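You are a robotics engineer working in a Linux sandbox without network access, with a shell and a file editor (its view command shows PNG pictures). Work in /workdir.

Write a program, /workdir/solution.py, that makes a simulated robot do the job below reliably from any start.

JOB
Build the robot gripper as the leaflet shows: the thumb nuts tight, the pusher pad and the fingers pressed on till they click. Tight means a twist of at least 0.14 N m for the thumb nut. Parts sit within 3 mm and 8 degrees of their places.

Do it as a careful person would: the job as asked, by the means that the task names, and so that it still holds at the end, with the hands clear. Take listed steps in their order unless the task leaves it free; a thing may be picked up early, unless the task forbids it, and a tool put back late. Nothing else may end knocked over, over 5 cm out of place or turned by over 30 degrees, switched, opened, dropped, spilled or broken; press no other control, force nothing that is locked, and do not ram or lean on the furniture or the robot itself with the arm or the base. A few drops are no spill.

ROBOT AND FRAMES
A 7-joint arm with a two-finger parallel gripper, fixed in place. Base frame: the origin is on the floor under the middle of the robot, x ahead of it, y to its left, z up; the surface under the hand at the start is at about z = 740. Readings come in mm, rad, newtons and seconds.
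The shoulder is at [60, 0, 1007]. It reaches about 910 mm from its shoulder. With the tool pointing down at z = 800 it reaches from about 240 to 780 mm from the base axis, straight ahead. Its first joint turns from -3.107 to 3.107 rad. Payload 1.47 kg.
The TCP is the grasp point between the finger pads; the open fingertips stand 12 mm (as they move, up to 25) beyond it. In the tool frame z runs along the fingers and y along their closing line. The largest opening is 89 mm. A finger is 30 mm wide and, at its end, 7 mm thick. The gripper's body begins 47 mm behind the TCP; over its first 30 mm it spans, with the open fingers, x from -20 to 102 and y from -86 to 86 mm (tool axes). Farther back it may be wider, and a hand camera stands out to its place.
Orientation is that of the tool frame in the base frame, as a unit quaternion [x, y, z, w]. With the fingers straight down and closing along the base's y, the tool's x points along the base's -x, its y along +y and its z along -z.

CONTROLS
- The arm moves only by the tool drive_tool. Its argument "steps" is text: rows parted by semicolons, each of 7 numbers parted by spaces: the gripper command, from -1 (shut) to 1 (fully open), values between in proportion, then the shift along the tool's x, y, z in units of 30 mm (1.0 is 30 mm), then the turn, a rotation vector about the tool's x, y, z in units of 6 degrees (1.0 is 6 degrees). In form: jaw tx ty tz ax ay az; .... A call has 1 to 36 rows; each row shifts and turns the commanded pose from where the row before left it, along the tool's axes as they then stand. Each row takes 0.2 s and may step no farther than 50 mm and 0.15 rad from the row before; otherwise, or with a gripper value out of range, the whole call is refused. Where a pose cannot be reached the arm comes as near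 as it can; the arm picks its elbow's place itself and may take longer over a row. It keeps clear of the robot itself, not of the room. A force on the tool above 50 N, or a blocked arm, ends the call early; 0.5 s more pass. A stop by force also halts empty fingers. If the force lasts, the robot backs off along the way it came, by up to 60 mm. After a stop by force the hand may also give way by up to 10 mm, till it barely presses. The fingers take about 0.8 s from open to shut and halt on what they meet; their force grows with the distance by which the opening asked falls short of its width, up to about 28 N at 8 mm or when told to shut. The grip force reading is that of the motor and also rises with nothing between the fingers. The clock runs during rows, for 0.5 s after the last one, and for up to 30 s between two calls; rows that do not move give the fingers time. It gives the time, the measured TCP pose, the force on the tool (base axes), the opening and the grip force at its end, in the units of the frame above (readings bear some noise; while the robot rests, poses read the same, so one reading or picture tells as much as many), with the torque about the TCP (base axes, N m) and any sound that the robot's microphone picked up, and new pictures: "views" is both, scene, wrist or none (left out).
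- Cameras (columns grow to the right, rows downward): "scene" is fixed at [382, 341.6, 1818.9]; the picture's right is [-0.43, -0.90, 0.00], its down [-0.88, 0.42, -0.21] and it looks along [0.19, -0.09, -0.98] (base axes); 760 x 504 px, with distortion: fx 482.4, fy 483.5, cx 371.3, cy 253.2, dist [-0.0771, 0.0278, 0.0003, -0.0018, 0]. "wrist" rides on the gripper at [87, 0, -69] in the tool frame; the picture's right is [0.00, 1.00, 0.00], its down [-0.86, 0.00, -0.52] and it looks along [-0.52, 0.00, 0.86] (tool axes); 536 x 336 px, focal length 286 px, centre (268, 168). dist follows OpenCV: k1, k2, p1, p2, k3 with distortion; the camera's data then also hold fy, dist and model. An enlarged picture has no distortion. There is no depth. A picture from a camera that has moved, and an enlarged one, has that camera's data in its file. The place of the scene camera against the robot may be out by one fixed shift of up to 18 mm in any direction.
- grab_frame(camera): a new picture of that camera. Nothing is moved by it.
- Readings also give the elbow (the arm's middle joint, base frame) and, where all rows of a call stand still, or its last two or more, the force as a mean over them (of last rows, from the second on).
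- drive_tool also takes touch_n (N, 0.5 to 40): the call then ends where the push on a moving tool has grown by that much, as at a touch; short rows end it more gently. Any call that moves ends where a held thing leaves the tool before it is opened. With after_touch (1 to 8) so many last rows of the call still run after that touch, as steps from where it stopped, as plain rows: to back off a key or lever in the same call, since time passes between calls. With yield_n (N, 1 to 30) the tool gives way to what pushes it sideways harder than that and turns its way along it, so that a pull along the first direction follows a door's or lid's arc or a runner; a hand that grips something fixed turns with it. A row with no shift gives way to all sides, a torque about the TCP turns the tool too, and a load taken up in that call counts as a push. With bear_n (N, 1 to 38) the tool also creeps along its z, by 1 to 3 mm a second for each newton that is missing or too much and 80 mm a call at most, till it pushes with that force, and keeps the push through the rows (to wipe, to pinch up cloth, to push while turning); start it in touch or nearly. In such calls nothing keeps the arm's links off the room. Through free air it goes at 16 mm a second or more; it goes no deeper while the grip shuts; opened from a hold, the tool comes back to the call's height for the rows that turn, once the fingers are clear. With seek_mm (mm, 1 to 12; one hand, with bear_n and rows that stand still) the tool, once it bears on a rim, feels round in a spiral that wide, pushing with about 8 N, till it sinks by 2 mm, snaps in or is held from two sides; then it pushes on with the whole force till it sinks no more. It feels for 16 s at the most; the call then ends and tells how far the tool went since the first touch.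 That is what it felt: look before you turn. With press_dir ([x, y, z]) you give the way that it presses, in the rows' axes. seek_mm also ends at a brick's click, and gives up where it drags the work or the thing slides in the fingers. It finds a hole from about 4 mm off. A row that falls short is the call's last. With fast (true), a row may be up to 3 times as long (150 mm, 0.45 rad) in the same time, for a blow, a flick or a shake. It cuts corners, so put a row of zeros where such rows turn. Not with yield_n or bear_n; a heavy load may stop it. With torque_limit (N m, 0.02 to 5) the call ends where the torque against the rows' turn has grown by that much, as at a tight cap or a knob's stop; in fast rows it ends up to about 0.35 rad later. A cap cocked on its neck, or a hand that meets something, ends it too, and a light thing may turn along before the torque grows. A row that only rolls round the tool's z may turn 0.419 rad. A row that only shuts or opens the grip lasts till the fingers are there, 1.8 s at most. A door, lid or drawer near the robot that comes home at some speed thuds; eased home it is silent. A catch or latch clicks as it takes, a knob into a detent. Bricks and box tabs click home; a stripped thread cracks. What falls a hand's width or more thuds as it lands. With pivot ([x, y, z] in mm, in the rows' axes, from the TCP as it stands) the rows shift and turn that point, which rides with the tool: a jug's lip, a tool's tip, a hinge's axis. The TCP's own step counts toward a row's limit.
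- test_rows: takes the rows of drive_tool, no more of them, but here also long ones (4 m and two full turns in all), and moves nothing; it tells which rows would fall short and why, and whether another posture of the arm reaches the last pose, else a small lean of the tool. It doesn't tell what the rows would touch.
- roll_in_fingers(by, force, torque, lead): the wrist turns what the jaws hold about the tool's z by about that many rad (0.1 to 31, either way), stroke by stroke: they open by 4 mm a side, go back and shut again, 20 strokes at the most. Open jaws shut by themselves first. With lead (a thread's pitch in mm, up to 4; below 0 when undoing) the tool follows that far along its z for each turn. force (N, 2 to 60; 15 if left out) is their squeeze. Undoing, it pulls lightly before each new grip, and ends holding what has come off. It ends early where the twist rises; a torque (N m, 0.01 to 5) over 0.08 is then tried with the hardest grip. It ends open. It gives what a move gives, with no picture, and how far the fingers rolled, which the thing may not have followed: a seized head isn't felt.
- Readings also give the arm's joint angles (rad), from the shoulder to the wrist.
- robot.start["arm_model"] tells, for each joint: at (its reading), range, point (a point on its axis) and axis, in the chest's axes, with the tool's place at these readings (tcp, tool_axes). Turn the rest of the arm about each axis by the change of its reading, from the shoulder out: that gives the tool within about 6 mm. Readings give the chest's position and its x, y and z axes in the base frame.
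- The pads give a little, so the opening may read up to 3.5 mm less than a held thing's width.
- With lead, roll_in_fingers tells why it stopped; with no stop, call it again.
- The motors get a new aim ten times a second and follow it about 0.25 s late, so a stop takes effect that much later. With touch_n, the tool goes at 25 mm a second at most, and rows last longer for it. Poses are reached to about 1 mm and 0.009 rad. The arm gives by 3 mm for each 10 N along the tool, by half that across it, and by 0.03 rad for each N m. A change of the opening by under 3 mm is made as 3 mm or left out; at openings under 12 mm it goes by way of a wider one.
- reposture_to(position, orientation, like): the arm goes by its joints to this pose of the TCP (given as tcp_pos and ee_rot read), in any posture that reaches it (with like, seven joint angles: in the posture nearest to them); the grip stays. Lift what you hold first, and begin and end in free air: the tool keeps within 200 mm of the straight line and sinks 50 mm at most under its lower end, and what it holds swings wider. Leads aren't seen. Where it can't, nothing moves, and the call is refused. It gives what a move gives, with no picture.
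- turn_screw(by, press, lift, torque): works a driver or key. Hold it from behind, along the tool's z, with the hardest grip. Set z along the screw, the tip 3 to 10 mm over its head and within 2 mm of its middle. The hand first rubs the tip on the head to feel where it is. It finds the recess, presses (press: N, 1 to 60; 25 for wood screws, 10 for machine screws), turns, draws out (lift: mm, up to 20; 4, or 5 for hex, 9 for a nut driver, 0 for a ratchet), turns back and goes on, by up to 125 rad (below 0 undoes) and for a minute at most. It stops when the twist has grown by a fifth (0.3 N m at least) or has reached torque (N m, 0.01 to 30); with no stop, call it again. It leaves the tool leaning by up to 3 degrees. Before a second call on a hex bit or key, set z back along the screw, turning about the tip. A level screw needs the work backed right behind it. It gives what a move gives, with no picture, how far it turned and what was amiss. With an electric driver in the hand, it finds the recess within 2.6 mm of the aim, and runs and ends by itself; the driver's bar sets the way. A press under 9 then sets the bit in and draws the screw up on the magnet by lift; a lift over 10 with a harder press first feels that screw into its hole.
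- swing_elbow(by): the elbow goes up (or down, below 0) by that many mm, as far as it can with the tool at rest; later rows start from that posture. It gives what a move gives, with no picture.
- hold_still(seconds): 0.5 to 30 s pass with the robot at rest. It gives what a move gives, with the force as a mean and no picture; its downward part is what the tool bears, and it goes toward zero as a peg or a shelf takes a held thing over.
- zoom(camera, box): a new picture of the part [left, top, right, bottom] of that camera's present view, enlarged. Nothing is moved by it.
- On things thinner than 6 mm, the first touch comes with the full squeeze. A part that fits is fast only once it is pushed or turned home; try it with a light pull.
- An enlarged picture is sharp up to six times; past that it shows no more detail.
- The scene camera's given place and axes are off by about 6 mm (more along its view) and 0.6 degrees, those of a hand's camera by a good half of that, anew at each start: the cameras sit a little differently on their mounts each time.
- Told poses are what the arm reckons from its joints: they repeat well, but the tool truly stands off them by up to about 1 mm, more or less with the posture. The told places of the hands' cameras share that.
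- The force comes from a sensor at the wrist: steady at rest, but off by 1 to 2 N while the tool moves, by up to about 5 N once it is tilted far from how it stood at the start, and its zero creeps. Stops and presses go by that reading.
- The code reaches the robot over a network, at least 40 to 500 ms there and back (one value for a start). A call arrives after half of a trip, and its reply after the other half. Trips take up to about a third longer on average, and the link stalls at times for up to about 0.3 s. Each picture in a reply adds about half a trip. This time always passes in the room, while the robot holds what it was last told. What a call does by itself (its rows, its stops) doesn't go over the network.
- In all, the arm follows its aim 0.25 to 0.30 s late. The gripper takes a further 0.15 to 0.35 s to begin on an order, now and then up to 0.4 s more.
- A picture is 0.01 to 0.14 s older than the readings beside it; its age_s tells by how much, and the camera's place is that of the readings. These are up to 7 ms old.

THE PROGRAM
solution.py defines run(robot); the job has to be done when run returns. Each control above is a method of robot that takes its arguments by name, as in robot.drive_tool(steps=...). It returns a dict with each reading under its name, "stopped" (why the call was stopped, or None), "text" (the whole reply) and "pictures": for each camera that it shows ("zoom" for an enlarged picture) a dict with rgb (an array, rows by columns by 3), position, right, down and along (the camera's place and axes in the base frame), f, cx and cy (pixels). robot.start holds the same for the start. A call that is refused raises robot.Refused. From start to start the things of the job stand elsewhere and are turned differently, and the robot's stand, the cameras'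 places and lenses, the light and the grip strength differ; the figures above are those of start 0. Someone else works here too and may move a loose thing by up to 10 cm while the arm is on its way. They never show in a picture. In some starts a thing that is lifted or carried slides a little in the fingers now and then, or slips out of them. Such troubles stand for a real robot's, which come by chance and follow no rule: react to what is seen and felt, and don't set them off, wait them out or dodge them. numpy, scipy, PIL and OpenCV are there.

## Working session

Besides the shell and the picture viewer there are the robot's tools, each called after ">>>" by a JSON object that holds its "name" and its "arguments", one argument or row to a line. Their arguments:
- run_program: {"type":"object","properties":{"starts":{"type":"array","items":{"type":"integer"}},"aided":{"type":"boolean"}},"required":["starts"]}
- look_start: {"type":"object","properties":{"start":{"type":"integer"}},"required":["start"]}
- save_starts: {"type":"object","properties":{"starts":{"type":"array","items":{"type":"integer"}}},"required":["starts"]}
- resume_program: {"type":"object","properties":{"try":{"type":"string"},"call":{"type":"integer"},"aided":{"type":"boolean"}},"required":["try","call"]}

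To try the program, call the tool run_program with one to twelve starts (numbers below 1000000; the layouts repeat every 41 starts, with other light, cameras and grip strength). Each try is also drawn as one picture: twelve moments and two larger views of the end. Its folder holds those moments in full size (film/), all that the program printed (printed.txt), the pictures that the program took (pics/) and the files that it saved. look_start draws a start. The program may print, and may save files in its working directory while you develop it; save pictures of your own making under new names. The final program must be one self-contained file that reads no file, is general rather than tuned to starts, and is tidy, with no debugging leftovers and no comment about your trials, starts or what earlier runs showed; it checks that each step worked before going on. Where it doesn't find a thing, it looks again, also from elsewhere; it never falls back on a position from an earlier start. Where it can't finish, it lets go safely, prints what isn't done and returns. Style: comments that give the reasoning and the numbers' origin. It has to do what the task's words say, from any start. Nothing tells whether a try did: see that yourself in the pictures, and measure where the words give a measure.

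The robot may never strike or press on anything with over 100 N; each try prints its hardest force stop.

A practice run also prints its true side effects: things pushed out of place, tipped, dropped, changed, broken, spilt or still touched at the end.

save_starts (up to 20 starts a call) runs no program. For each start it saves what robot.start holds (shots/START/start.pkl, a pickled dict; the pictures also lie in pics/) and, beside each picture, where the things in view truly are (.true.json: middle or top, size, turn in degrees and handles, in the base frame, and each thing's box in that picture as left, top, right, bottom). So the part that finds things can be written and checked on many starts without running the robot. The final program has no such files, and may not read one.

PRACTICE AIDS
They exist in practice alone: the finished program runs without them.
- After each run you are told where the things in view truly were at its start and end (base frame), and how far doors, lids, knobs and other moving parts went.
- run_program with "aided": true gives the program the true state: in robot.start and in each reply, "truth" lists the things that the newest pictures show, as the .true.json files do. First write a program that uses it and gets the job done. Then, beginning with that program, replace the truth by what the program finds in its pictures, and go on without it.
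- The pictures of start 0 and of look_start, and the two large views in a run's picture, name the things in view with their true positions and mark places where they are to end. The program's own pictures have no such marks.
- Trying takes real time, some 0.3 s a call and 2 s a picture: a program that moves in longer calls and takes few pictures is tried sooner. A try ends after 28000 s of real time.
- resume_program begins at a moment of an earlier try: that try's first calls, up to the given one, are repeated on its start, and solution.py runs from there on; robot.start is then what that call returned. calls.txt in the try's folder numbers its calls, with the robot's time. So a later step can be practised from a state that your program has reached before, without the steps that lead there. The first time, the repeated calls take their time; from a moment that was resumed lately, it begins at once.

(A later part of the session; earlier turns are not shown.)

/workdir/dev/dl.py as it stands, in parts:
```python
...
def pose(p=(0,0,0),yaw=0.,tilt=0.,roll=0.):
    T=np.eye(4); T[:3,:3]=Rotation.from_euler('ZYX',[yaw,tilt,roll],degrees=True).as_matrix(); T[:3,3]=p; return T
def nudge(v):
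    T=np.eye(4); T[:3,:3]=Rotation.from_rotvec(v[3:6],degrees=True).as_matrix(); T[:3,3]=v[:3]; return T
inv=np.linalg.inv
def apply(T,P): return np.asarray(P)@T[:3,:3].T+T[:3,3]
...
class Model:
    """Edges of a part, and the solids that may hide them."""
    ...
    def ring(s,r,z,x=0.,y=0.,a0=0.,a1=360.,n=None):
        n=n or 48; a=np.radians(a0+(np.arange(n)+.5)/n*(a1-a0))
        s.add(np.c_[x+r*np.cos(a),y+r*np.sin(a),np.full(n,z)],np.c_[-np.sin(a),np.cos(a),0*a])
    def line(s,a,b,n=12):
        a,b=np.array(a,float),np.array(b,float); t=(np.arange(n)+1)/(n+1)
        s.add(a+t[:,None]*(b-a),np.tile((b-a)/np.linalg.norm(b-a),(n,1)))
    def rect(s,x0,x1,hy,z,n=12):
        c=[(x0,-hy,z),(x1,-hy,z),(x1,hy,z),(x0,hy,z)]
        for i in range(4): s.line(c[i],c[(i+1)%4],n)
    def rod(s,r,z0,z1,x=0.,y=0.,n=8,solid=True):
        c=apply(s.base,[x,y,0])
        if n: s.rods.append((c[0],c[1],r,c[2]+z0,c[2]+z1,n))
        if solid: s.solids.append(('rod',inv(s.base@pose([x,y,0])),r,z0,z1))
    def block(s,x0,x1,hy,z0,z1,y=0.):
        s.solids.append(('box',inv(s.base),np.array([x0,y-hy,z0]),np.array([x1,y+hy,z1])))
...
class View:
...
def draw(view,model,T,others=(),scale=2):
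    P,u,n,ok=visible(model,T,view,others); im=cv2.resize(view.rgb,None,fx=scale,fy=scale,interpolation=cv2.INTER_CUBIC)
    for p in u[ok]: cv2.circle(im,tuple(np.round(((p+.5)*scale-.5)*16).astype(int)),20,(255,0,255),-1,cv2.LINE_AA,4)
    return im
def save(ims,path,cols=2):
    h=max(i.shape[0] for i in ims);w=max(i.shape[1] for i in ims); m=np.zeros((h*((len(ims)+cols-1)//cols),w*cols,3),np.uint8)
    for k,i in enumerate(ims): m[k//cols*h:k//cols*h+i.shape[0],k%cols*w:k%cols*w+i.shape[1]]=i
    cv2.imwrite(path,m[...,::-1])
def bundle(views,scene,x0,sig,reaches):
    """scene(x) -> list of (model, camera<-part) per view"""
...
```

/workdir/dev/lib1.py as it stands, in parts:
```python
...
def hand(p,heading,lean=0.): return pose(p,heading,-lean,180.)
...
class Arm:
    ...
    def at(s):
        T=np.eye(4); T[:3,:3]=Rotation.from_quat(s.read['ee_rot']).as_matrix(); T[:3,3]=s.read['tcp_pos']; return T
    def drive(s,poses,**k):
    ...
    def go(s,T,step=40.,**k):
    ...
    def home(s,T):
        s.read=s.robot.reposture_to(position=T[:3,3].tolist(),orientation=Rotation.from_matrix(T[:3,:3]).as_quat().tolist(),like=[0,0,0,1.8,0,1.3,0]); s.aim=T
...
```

View /workdir/pics/a.png

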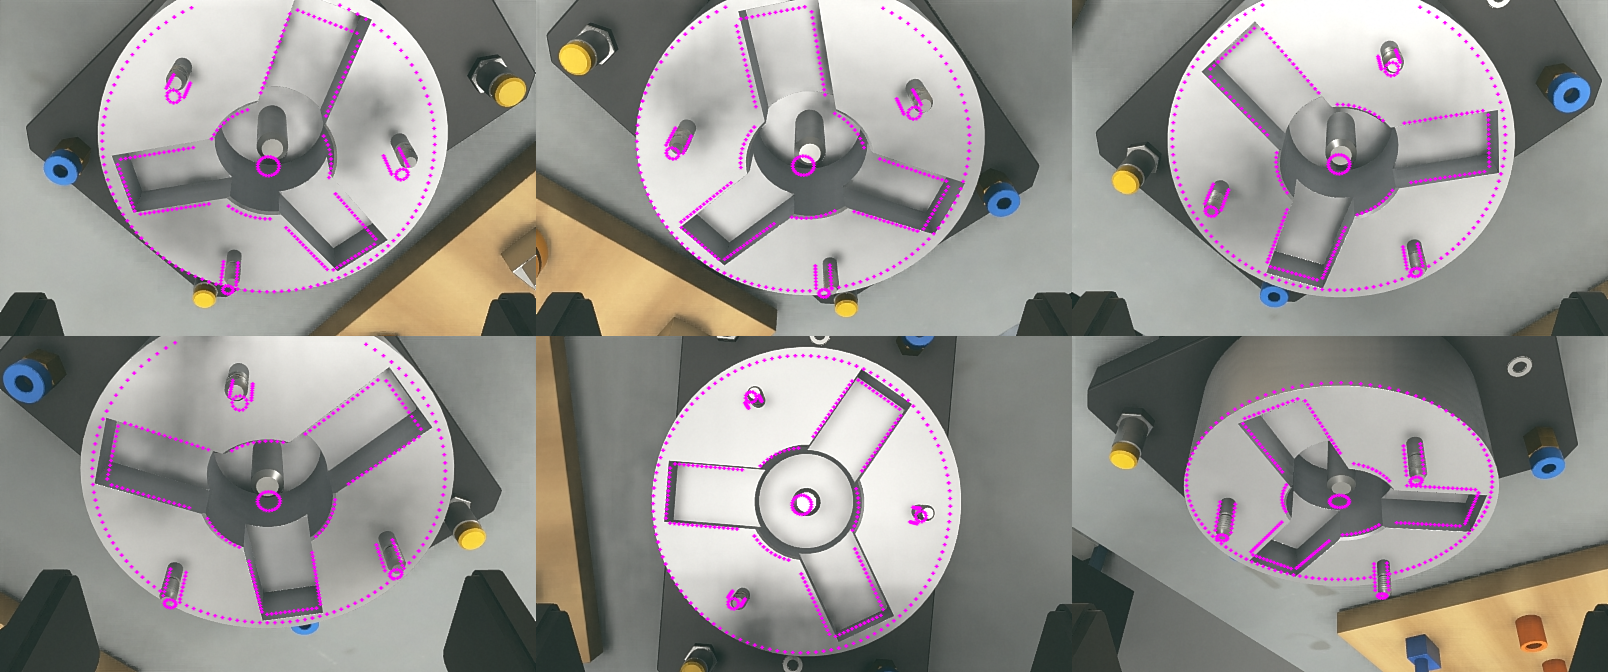

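```bash
cd /workdir; cat > dev/dims1.py <<'E'
import sys; sys.path.insert(0,'dev')
from dl import *
def body(d):
    R,H,hw,ro,rb,rs,hs,rt,hp,rp,sr=d; m=Model(); m.ring(R,H,n=120); m.rod(R,12,H,n=0)
    for k in range(3):
        m.base=pose(yaw=120*k)
        m.line([24,-hw,H],[ro,-hw,H],16); m.line([24,hw,H],[ro,hw,H],16); m.line([ro,-hw,H],[ro,hw,H]); m.ring(rb,H,a0=36,a1=84,n=10)
        m.base=pose(yaw=120*k+60); m.ring(rt,hs,rs,n=12); m.rod(sr,H+2,hs-1,rs)
    m.base=np.eye(4); m.ring(rp,hp,n=24)
    return m
if __name__=='__main__':
  for s in (18,11):
    log,tr=pickle.load(open(f'runs/008_start{s}/log.pkl','rb')); V=[View(l['pic']) for l in log if l.get('tag')=='body']
    b=tr['gripper body'][0]; d=[64,60,12.5,58,23.5,47,78,2,54,4,3]
    x0=np.r_[b['centre'][:2],740,b['yaw']+90,np.zeros(6),d,np.zeros(3*len(V))]
    def scene(x):
        m=body(x[10:21]); return [(m,inv(v.told@nudge(x[4:10]))@pose(x[:3]+x[21+3*i:24+3*i],x[3])) for i,v in enumerate(V)]
    sig=np.r_[3,3,0,3,3,3,3,.5,.5,.5,np.full(11,3),np.zeros(3*len(V))]
    x,q,sd=bundle(V,scene,x0,sig,[14,10,8,6,4,3]); print(q,x[:21])
    sig[21:]=.1
    x,q,sd=bundle(V,scene,x,sig,[4,3,3,2]); print(q,x[:21],'\n',x[21:].reshape(-1,3).T)
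    save([draw(V[i],*scene(x)[i],scale=1) for i in (0,1,5,4,10,11)],'pics/a.png',3)
E
time python3 dev/dims1.py
```

```text
0.8399892410560782 [473.62  20.15 740.    85.2   -0.9    2.27   3.4   -0.04  -0.06   0.2   61.79  64.75  12.28  56.07  23.11  44.83  82.     1.94  54.     4.     2.92]
0.9630952095603189 [473.64  20.14 740.    85.11  -0.51   2.03   3.43  -0.1   -0.19   0.23  61.8   64.7   12.27  56.12  23.13  44.85  81.79   1.93  54.     4.     2.92] 
 [[-0.1   0.07 -0.04 -0.15  0.04  0.07  0.09  0.06 -0.07 -0.11 -0.02  0.17]
 [-0.02  0.1  -0.12 -0.17  0.03  0.01  0.05  0.05  0.02  0.03  0.17 -0.15]
 [-0.1   0.04  0.11  0.01  0.06  0.05 -0.06 -0.03 -0.07 -0.05 -0.07  0.11]]
0.8649511856929326 [482.45 -10.24 740.   227.18  -0.14   3.21  -9.64   0.16  -0.37   0.18  61.83  65.11  12.24  61.6   23.14  44.86  82.23   1.96  54.     4.     2.9 ]
0.9433829870419183 [482.45 -10.24 740.   227.2   -0.24   3.15 -10.46   0.13  -0.33   0.17  62.07  65.2   12.29  61.94  23.23  45.04  82.34   1.97  54.     4.     2.93] 
 [[-0.1   0.    0.04 -0.02  0.03  0.01  0.12  0.06  0.06  0.02 -0.07 -0.15]
 [-0.01 -0.12  0.07 -0.17  0.03  0.01  0.1   0.06  0.08  0.11 -0.16  0.  ]
 [-0.12 -0.06  0.06  0.05  0.06  0.03 -0.06 -0.06 -0.01 -0.01  0.02  0.09]]
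real	0m2.179s
user	0m3.901s
sys	0m0.076s
```

View /workdir/pics/a.png

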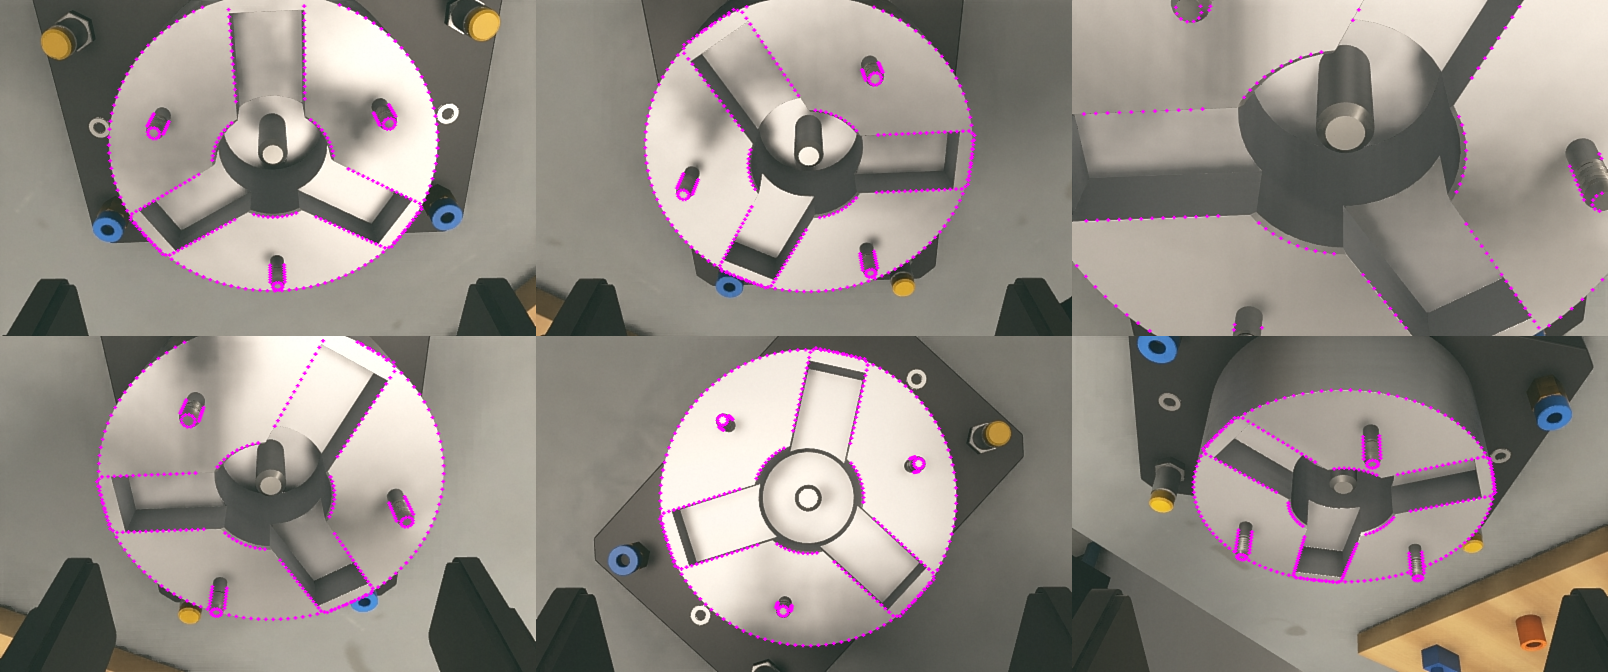

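```bash
cd /workdir; cat > dev/dims2.py <<'E'
import sys; sys.path.insert(0,'dev')
from dl import *
from dims1 import body
def spring(d):
    R,H,r=d; m=Model(); m.ring(R,H); m.ring(r,H); m.rod(R,0,H); return m
def piston(d):
    R,H,R2,H2,R3,H3,R4,H4=d; m=Model(); m.ring(R,H); m.ring(R,0); m.rod(R,0,H); m.ring(R2,H2); m.ring(R2,H); m.rod(R2,H,H2); m.rod(R3,H2,H3); m.ring(R3,H2); m.ring(R3,H3); m.ring(R4,H4); return m
def pad(d):
    R,H,r,h=d; m=Model(); m.ring(R,H); m.ring(r,h); m.rod(R,0,H); m.ring(R,0); return m
def cover(d):
    R,H,R2,H2,r,x0,x1,hw,rs,rh=d; m=Model(); m.ring(R,H,n=120); m.ring(R,0,n=120); m.rod(R,0,H,n=0); m.ring(R2,H2); m.ring(R2,H); m.rod(R2,H,H2,n=4); m.ring(r,H2)
    for k in range(3):
        m.base=pose(yaw=120*k); m.rect(x0,x1,hw,H); m.ring(rh,H,-rs,n=16)
    return m
def jaw(d):
    x0,x1,hw,H,xw,hk,x2,hw2,H2,p1,p2,pr,pt,H3=d; m=Model()
    m.rect(xw,x1,hw,H); m.rect(x0,x1,hw,0); m.line([x0,-hw,hk],[x0,hw,hk]); m.rect(x2,x1,hw2,H2); m.rect(x2,x1,hw2,H)
    m.block(xw,x1,hw,0,H); m.block(x0,x1,hw,0,hk); m.block(x2,x1,hw2,H,H2)
    for s in(-1,1):
        m.line([x0,s*hw,hk],[xw,s*hw,H],6); m.line([x1,s*hw,0],[x1,s*hw,H],6); m.line([x1,s*hw2,H],[x1,s*hw2,H2],6); m.line([x2,s*hw2,H],[x2,s*hw2,H2],6)
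    for p in(p1,p2): m.ring(pt,H3,p,n=12); m.rod(pr,H2,H3-1.2,p,n=4)
    return m
def finger(d):
    hx,hw,H,px,r,H2,rt,H3=d; m=Model(); m.rect(-hx,hx,hw,H); m.rect(-hx,hx,hw,0); m.block(-hx,hx,hw,0,H)
    for a in(-1,1):
        for b in(-1,1): m.line([a*hx,b*hw,0],[a*hx,b*hw,H],6)
    m.rod(r,H,H2,px); m.ring(r,H2,px,n=24); m.ring(rt,H3,px,n=24); return m
def sleeve(d):
    R,H,r,h=d; m=Model(); m.ring(R,H); m.ring(R,0); m.ring(r,h); m.rod(R,0,h); m.rod(R,h,H,solid=False,n=0); return m
def nut(d):
    R,H,r=d; m=Model(); m.ring(R,H); m.ring(R,0); m.ring(r,H,n=24); m.rod(R,0,H); return m
M={'red spring':(spring,[10.5,33,7.8]),'piston':(piston,[22,19,15,35,8,70.5,6.5,72]),'pad':(pad,[13,14.8,11.8,16]),'gripper cover':(cover,[61.5,8,18,20,9,24,56,7.8,45,3.4]),
'base jaw':(jaw,[-20,20,12,15,-14,6,-10,7,30,-3,13,2.5,1.4,38]),'gripper finger':(finger,[15,8,16,-7,5,36,3.8,37]),'grip sleeve':(sleeve,[9,20,5.4,20]),'thumb nut':(nut,[10,12,3.3])}
if __name__=='__main__':
  ims=[]
  for s in (18,11):
    log,tr=pickle.load(open(f'runs/008_start{s}/log.pkl','rb')); V=[View(l['pic']) for l in log if l.get('tag')=='body']
    b=tr['gripper body'][0]; m=body([62,64,12.3,56.3,23.2,45,81,2,54,4,3])
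    x0=np.r_[b['centre'][:2],740,b['yaw']+90,np.zeros(6)]
    sc=lambda x:[(m,inv(v.told@nudge(x[4:10]))@pose(x[:3],x[3])) for v in V]
    x,q,sd=bundle(V,sc,x0,[3,3,3,3,3,3,8,.5,.5,.5],[14,10,8,6,4,3,2]); print(s,q,x,sd); C=nudge(x[4:]); np.save(f'dev/cal{s}.npy',x[4:])
    for n,(f,d) in M.items():
        L=[l for l in log if l.get('tag')==n]; V=[View(l['pic']) for l in L]; nd=len(d)
        yaw=tr['piston' if n=='pad' else n][0]['yaw']
        x0=np.r_[L[0]['P'][:2],760,yaw,d,np.zeros(3*len(V))]
        def scene(x):
            m=f(x[4:4+nd]); return [(m,inv(v.told@C)@pose(x[:3]+x[4+nd+3*i:7+nd+3*i],x[3])) for i,v in enumerate(V)]
        if n=='gripper cover': x0[3]+=90
        if n=='pad': x0[:2]=apply(pose(tr['piston'][0]['centre'],yaw),[-50,-46.5,0])[:2]
        x,q,sd=bundle(V,scene,x0,np.r_[3,3,3,2,np.full(nd,.01),np.zeros(3*len(V))],[14,10,8])
        x,q,sd=bundle(V,scene,x,np.r_[3,3,3,2,np.full(nd,1),np.full(3*len(V),.1)],[10,8,6,4,3,3,2])
        print(n,'%.2f'%q,x[:4]-x0[:4],x[4:4+nd],np.abs(x[4+nd:]).max().round(2))
        if s==18: ims+=[draw(V[i],*scene(x)[i],scale=1)[:,100:436] for i in (0,4)]
  save(ims,'pics/a.png',4)
E
time python3 dev/dims2.py
```

```text
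18 0.8354650613845597 [473.6   20.13 740.71  85.34  -1.06   2.07   2.85  -0.09  -0.     0.05] [0.01 0.01 0.03 0.03 0.04 0.04 0.03 0.01 0.01 0.03]
red spring 0.45 [-0.86 -0.49  0.3   0.  ] [10.23 33.01  7.87] 0.05
piston 0.76 [-0.65 -0.5   1.5   0.  ] [21.74 20.35 14.93 36.67  8.   69.52  6.49 71.02] 0.23
pad 0.95 [-0.85 -0.27  0.83  0.  ] [13.   14.29 11.48 15.82] 0.28
gripper cover 0.88 [-0.8  -0.98  0.77 -0.38] [62.02  7.96 17.82 19.87  8.59 25.04 57.02  7.68 45.03  3.46] 0.25
base jaw 0.67 [-0.78 -1.51  0.55 -0.38] [-19.96  19.62  11.58  15.33 -13.93   5.99  -9.76   6.97  29.86  -2.99  13.02   2.49   1.52  38.37] 0.19
gripper finger 0.70 [-0.1   0.09  0.76 -0.04] [14.94  7.94 16.3  -7.18  5.   35.53  3.51 37.09] 0.26
grip sleeve 0.98 [-0.06  0.52  1.11  0.  ] [ 9.02 19.57  5.24 18.88] 0.44
thumb nut 0.55 [-0.19  0.05  2.89  0.  ] [ 9.6  11.78  3.57] 0.17
11 0.8670750047671696 [482.45 -10.24 741.   227.01   0.1    3.06 -10.05   0.12  -0.45   0.32] [0.   0.01 0.03 0.03 0.04 0.05 0.03 0.01 0.01 0.03]
red spring 0.59 [-0.01 -0.28  0.08  0.  ] [10.23 33.01  7.79] 0.09
piston 0.85 [-0.   -0.18  2.06  0.  ] [21.72 20.67 14.94 36.85  7.97 69.61  6.5  71.08] 0.29
pad 0.95 [-0.11  0.14  1.51  0.  ] [12.98 14.21 11.47 15.73] 0.19
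gripper cover 0.94 [-0.22 -0.21  1.08 -0.71] [61.93  7.84 17.79 19.82  8.61 25.02 56.97  7.69 44.99  3.43] 0.16
base jaw 0.75 [-0.02 -1.01  1.16 -0.65] [-20.09  19.59  11.98  15.56 -14.02   6.05  -9.6    6.93  30.17  -2.95  13.08   2.49   1.51  37.68] 0.14
gripper finger 0.78 [-0.67 -0.12  0.9  -0.44] [14.86  7.85 16.13 -6.97  5.   35.67  3.5  37.21] 0.27
grip sleeve 0.98 [-0.27 -0.78  1.19  0.  ] [ 9.01 19.4   5.23 18.72] 0.14
thumb nut 0.55 [-0.04 -0.3   4.56  0.  ] [ 9.58 10.33  3.52] 0.09
real	0m4.056s
user	0m6.020s
sys	0m0.060s
```

View /workdir/pics/a.png

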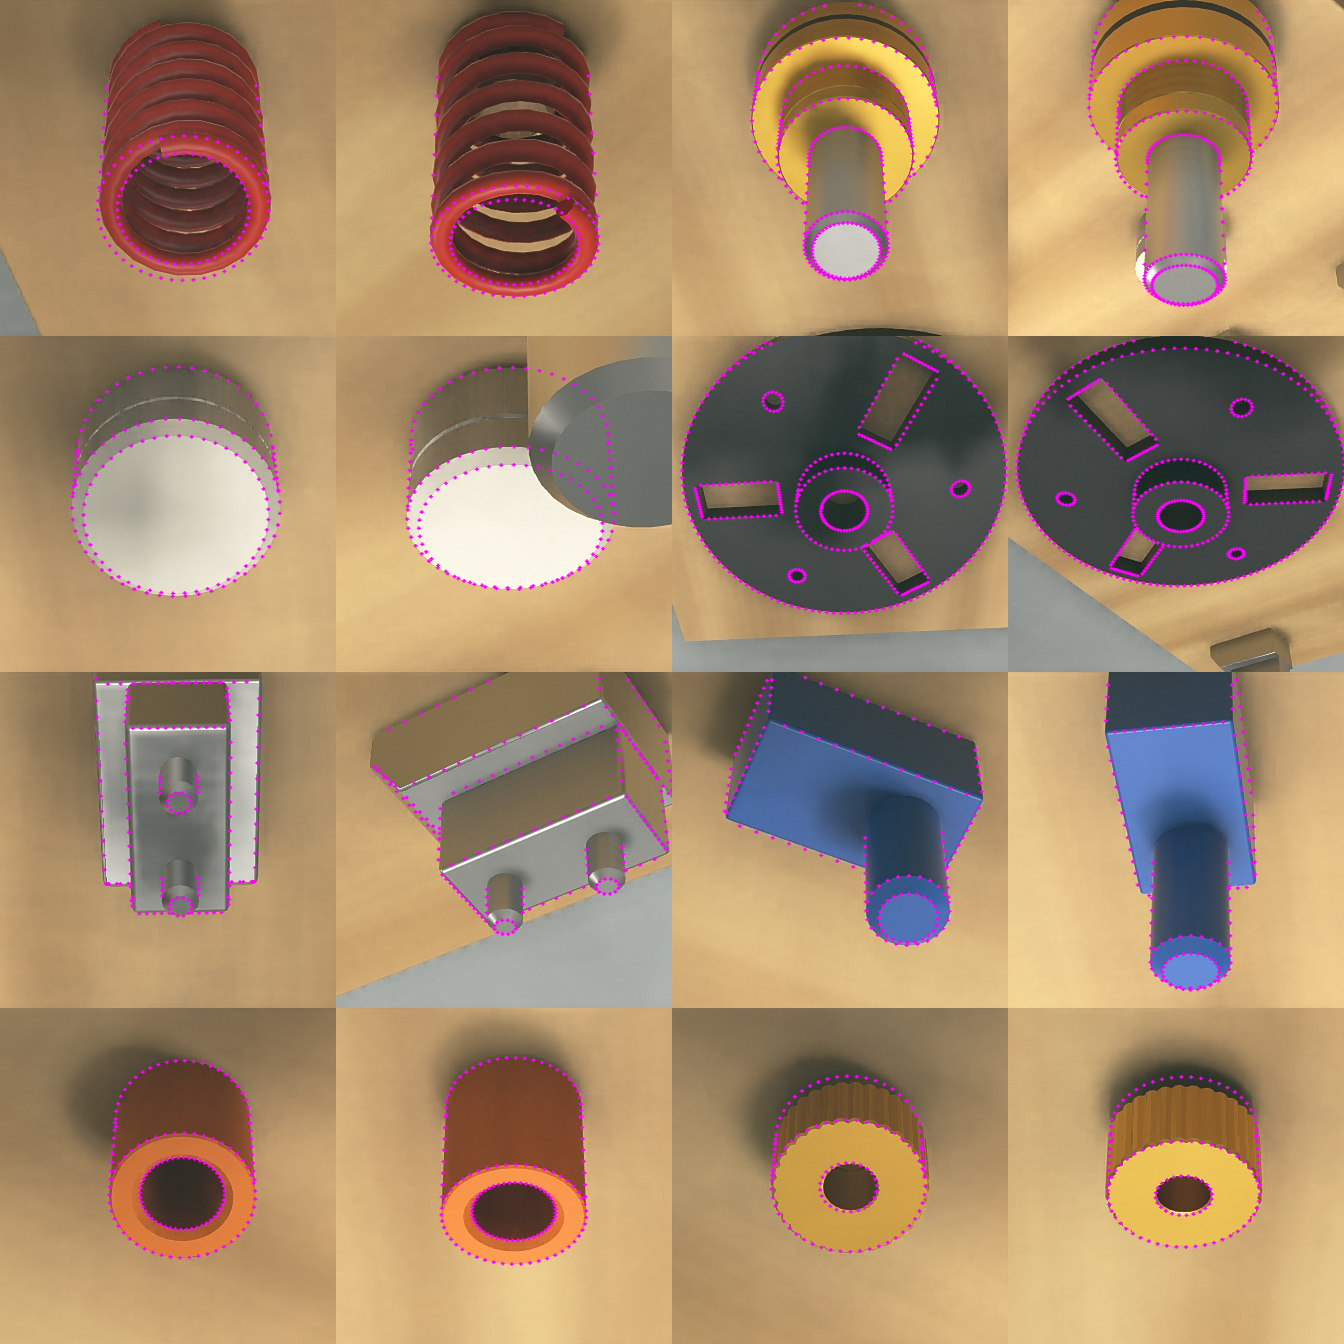

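```bash
cd /workdir; cat > dev/e5.py <<'E'
def run(robot):
    a=Arm(robot); a.home(hand([520,0,1000],0)); T=hand([560,40,880],30); a.go(T); out=[]
    def rec(tag,n=1):
        for i in range(n):
            if i: a.drive([a.aim])
            out.append((tag,i,a.at[:3,3]-a.aim[:3,3],Rotation.from_matrix(a.at[:3,:3]@a.aim[:3,:3].T).as_rotvec(degrees=True)))
    sh=lambda d: pose(d)@T
    for d in ([0,0,20],[0,0,20],[20,0,0],[-20,0,0],[0,20,0],[0,-20,0],[0,0,-20],[4,0,0],[-4,0,0],[0,4,0],[0,-4,0],[0,0,4],[0,0,4]):
        a.go(sh(d)); a.go(T); rec(str(d),3)
    for ax in range(3):
        for k in list(range(1,11))+list(range(9,-1,-1)):
            a.go(sh(np.eye(3)[ax]*k*.3*(-1 if ax==2 else 1))); rec('ramp%d'%ax)
    for k in range(1,11):
        a.go(sh([0,0,-2*k]),touch_n=5); rec('down')
    pickle.dump(out,open('log.pkl','wb'))
E
cat dev/lib1.py dev/e5.py > solution.py
```

```text
(no output)
```

>>> {"name": "run_program", "arguments": {
  "starts": [1]
}}

```text
start 1: the program ran to its end; ended at 119 s after 124 calls; force stops 0; side effects: none; picture: runs/009_start1/film.png
truly, at the start (base frame, mm): gripper body middle [566.0, 81.0, 780.0], turned 138.0 degrees; red spring middle [634.0, 348.0, 777.0], turned -87.0 degrees; piston middle [554.0, 344.0, 796.0], turned -87.0 degrees; base jaw middle [440.0, 518.0, 779.0], turned -87.0 degrees; grip sleeve middle [493.0, -143.0, 770.0], turned -87.0 degrees; base jaw middle [444.0, 433.0, 779.0], turned -87.0 degrees; grip sleeve middle [498.0, -228.0, 770.0], turned -87.0 degrees; base jaw middle [449.0, 348.0, 779.0], turned -87.0 degrees; grip sleeve middle [503.0, -313.0, 770.0], turned -87.0 degrees; gripper cover middle [577.0, 485.0, 770.0], turned -87.0 degrees; gripper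 finger middle [413.0, -148.0, 778.0], turned -87.0 degrees; thumb nut middle [573.0, -138.0, 767.0], turned -87.0 degrees; gripper finger middle [418.0, -232.0, 778.0], turned -87.0 degrees; thumb nut middle [578.0, -223.0, 767.0], turned -87.0 degrees; gripper finger middle [423.0, -317.0, 778.0], turned -87.0 degrees; thumb nut middle [582.0, -308.0, 767.0], turned -87.0 degrees
truly, at the end (base frame, mm): gripper body middle [566.0, 81.0, 780.0], turned 138.0 degrees; base jaw middle [440.0, 518.0, 779.0], turned -87.0 degrees; grip sleeve middle [493.0, -143.0, 770.0], turned -87.0 degrees; base jaw middle [444.0, 433.0, 779.0], turned -87.0 degrees; grip sleeve middle [498.0, -228.0, 770.0], turned -87.0 degrees; base jaw middle [449.0, 348.0, 779.0], turned -87.0 degrees; grip sleeve middle [503.0, -313.0, 770.0], turned -87.0 degrees; gripper cover middle [577.0, 485.0, 770.0], turned -87.0 degrees; gripper finger middle [413.0, -148.0, 778.0], turned -87.0 degrees; thumb nut middle [573.0, -138.0, 767.0], turned -87.0 degrees; gripper finger middle [418.0, -232.0, 778.0], turned -87.0 degrees; thumb nut middle [578.0, -223.0, 767.0], turned -87.0 degrees; gripper finger middle [423.0, -317.0, 778.0], turned -87.0 degrees; thumb nut middle [582.0, -308.0, 767.0], turned -87.0 degrees; robot gripper leaflet middle [836.0, 120.0, 873.0], turned -99.0 degrees; gripper fittings board middle [498.0, -228.0, 750.0], turned -87.0 degrees
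```

```bash
cd /workdir; python3 - <<'E'
import pickle,glob,numpy as np
np.set_printoptions(precision=1,suppress=True,linewidth=220)
o=pickle.load(open(sorted(glob.glob('runs/*'))[-1]+'/log.pkl','rb'))
for i in range(0,39,3): print(o[i][0],o[i][2],o[i+1][2],o[i+2][2],o[i+2][3])
for t in('ramp0','ramp1','ramp2','down'): print(t); print(np.array([x[2] for x in o if x[0]==t]).T)
E
```

```text
[0, 0, 20] [ 0.  -0.5  0.2] [-0.2 -0.5  0.2] [-0.2 -0.5  0.2] [ 0.1 -0.1  0.1]
[0, 0, 20] [ 0.1 -0.3  0.3] [-0.2  0.2 -0.3] [-0.2  0.2 -0.3] [ 0.1 -0.1  0.1]
[20, 0, 0] [ 0.1  0.  -0.2] [ 0.3 -0.2 -0.2] [ 0.2 -0.2 -0.3] [ 0.1 -0.1  0.1]
[-20, 0, 0] [ 0.2 -0.4  0.6] [ 0.  -0.2 -0.1] [ 0.  -0.2  0. ] [ 0.1 -0.1  0.1]
[0, 20, 0] [-0.4  1.   0. ] [-0.3  0.5  0. ] [-0.3  0.5  0. ] [ 0.1 -0.1  0.1]
[0, -20, 0] [-0.4  0.   0. ] [-0.4 -0.1  0. ] [-0.4  0.   0. ] [ 0.1 -0.1  0.1]
[0, 0, -20] [-0.7 -0.1  0. ] [-0.4 -0.1 -0.2] [-0.5 -0.1 -0.2] [ 0.1 -0.1  0.1]
[4, 0, 0] [0.3 0.  0.2] [0.2 0.  0. ] [0.2 0.  0. ] [ 0.1 -0.1  0.1]
[-4, 0, 0] [-0.3 -0.1  0.3] [-0.5  0.   0. ] [-0.5  0.   0.1] [ 0.1 -0.1  0.1]
[0, 4, 0] [-0.2 -0.2  0.1] [0.1 0.1 0. ] [0.1 0.1 0.1] [ 0.1 -0.1  0.1]
[0, -4, 0] [-0.1  0.2  0.1] [-0.2  0.   0.1] [-0.1  0.   0.1] [ 0.1 -0.1  0.1]
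[0, 0, 4] [ 0.   0.1 -0.2] [0.1 0.  0.1] [0.1 0.1 0.1] [ 0.1 -0.1  0.1]
[0, 0, 4] [-0.3  0.1 -0.2] [-0.3  0.2  0.1] [-0.3  0.2  0.1] [ 0.1 -0.1  0.1]
ramp0
[[-0.6 -0.9  0.5  0.1 -0.2 -0.5  0.1 -0.2 -0.5  0.4  0.8  0.   0.1  0.4 -0.1  0.2  0.5  0.1  0.4 -0.2]
 [ 0.2  0.2  0.2  0.2  0.2  0.2  0.8  0.7  0.7  0.5  0.5  0.1  0.6  0.6 -0.1  0.   0.   0.1  0.   0. ]
 [ 0.1  0.1  0.   0.1  0.1  0.1 -0.1  0.   0.  -0.1  0.1 -0.1  0.   0.   0.2  0.1  0.1  0.4  0.2  0.1]]
ramp1
[[ 0.2 -0.3 -0.2 -0.3 -0.4 -0.4 -0.4 -0.4 -1.1 -1.  -1.  -0.5 -0.5 -0.5 -0.5  0.4 -0.4 -0.3 -0.3  0.4]
 [-0.3  0.3 -0.1 -0.4  0.6  0.2 -0.1 -0.4  0.2 -0.2  0.1 -0.5 -0.1  0.2  0.5  0.2 -0.3  0.1  0.3 -0.3]
 [ 0.   0.1  0.2  0.2  0.1  0.1  0.1  0.1 -0.1  0.   0.   0.1  0.   0.   0.   0.   0.   0.   0.   0.4]]
ramp2
[[ 0.3  0.3  0.4  0.4  0.4  0.3  0.4  0.4  0.2  0.3  0.3  0.3  0.2  0.2  0.2  0.2  0.2  0.2  0.2  0.3]
 [-0.2 -0.3 -0.3 -0.3 -0.3  0.   0.   0.  -0.2 -0.2 -0.2 -0.2  0.   0.   0.  -0.1 -0.1 -0.1 -0.1 -0.1]
 [ 0.7 -0.4  0.   0.3  0.6 -0.1  0.3  0.6 -0.3  0.2 -0.2 -0.5  0.3 -0.2 -0.4  0.7  0.2  0.  -0.4  0.3]]
down
[[ 0.2  0.2  0.1  0.   0.5  0.1  0.2  0.2  0.2 -0.1]
 [ 0.  -0.1  0.   0.   0.   0.  -0.1  0.   0.1  0. ]
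 [-0.1  0.   0.  -0.2 -0.1  0.1  0.   0.  -0.1 -0.1]]
```

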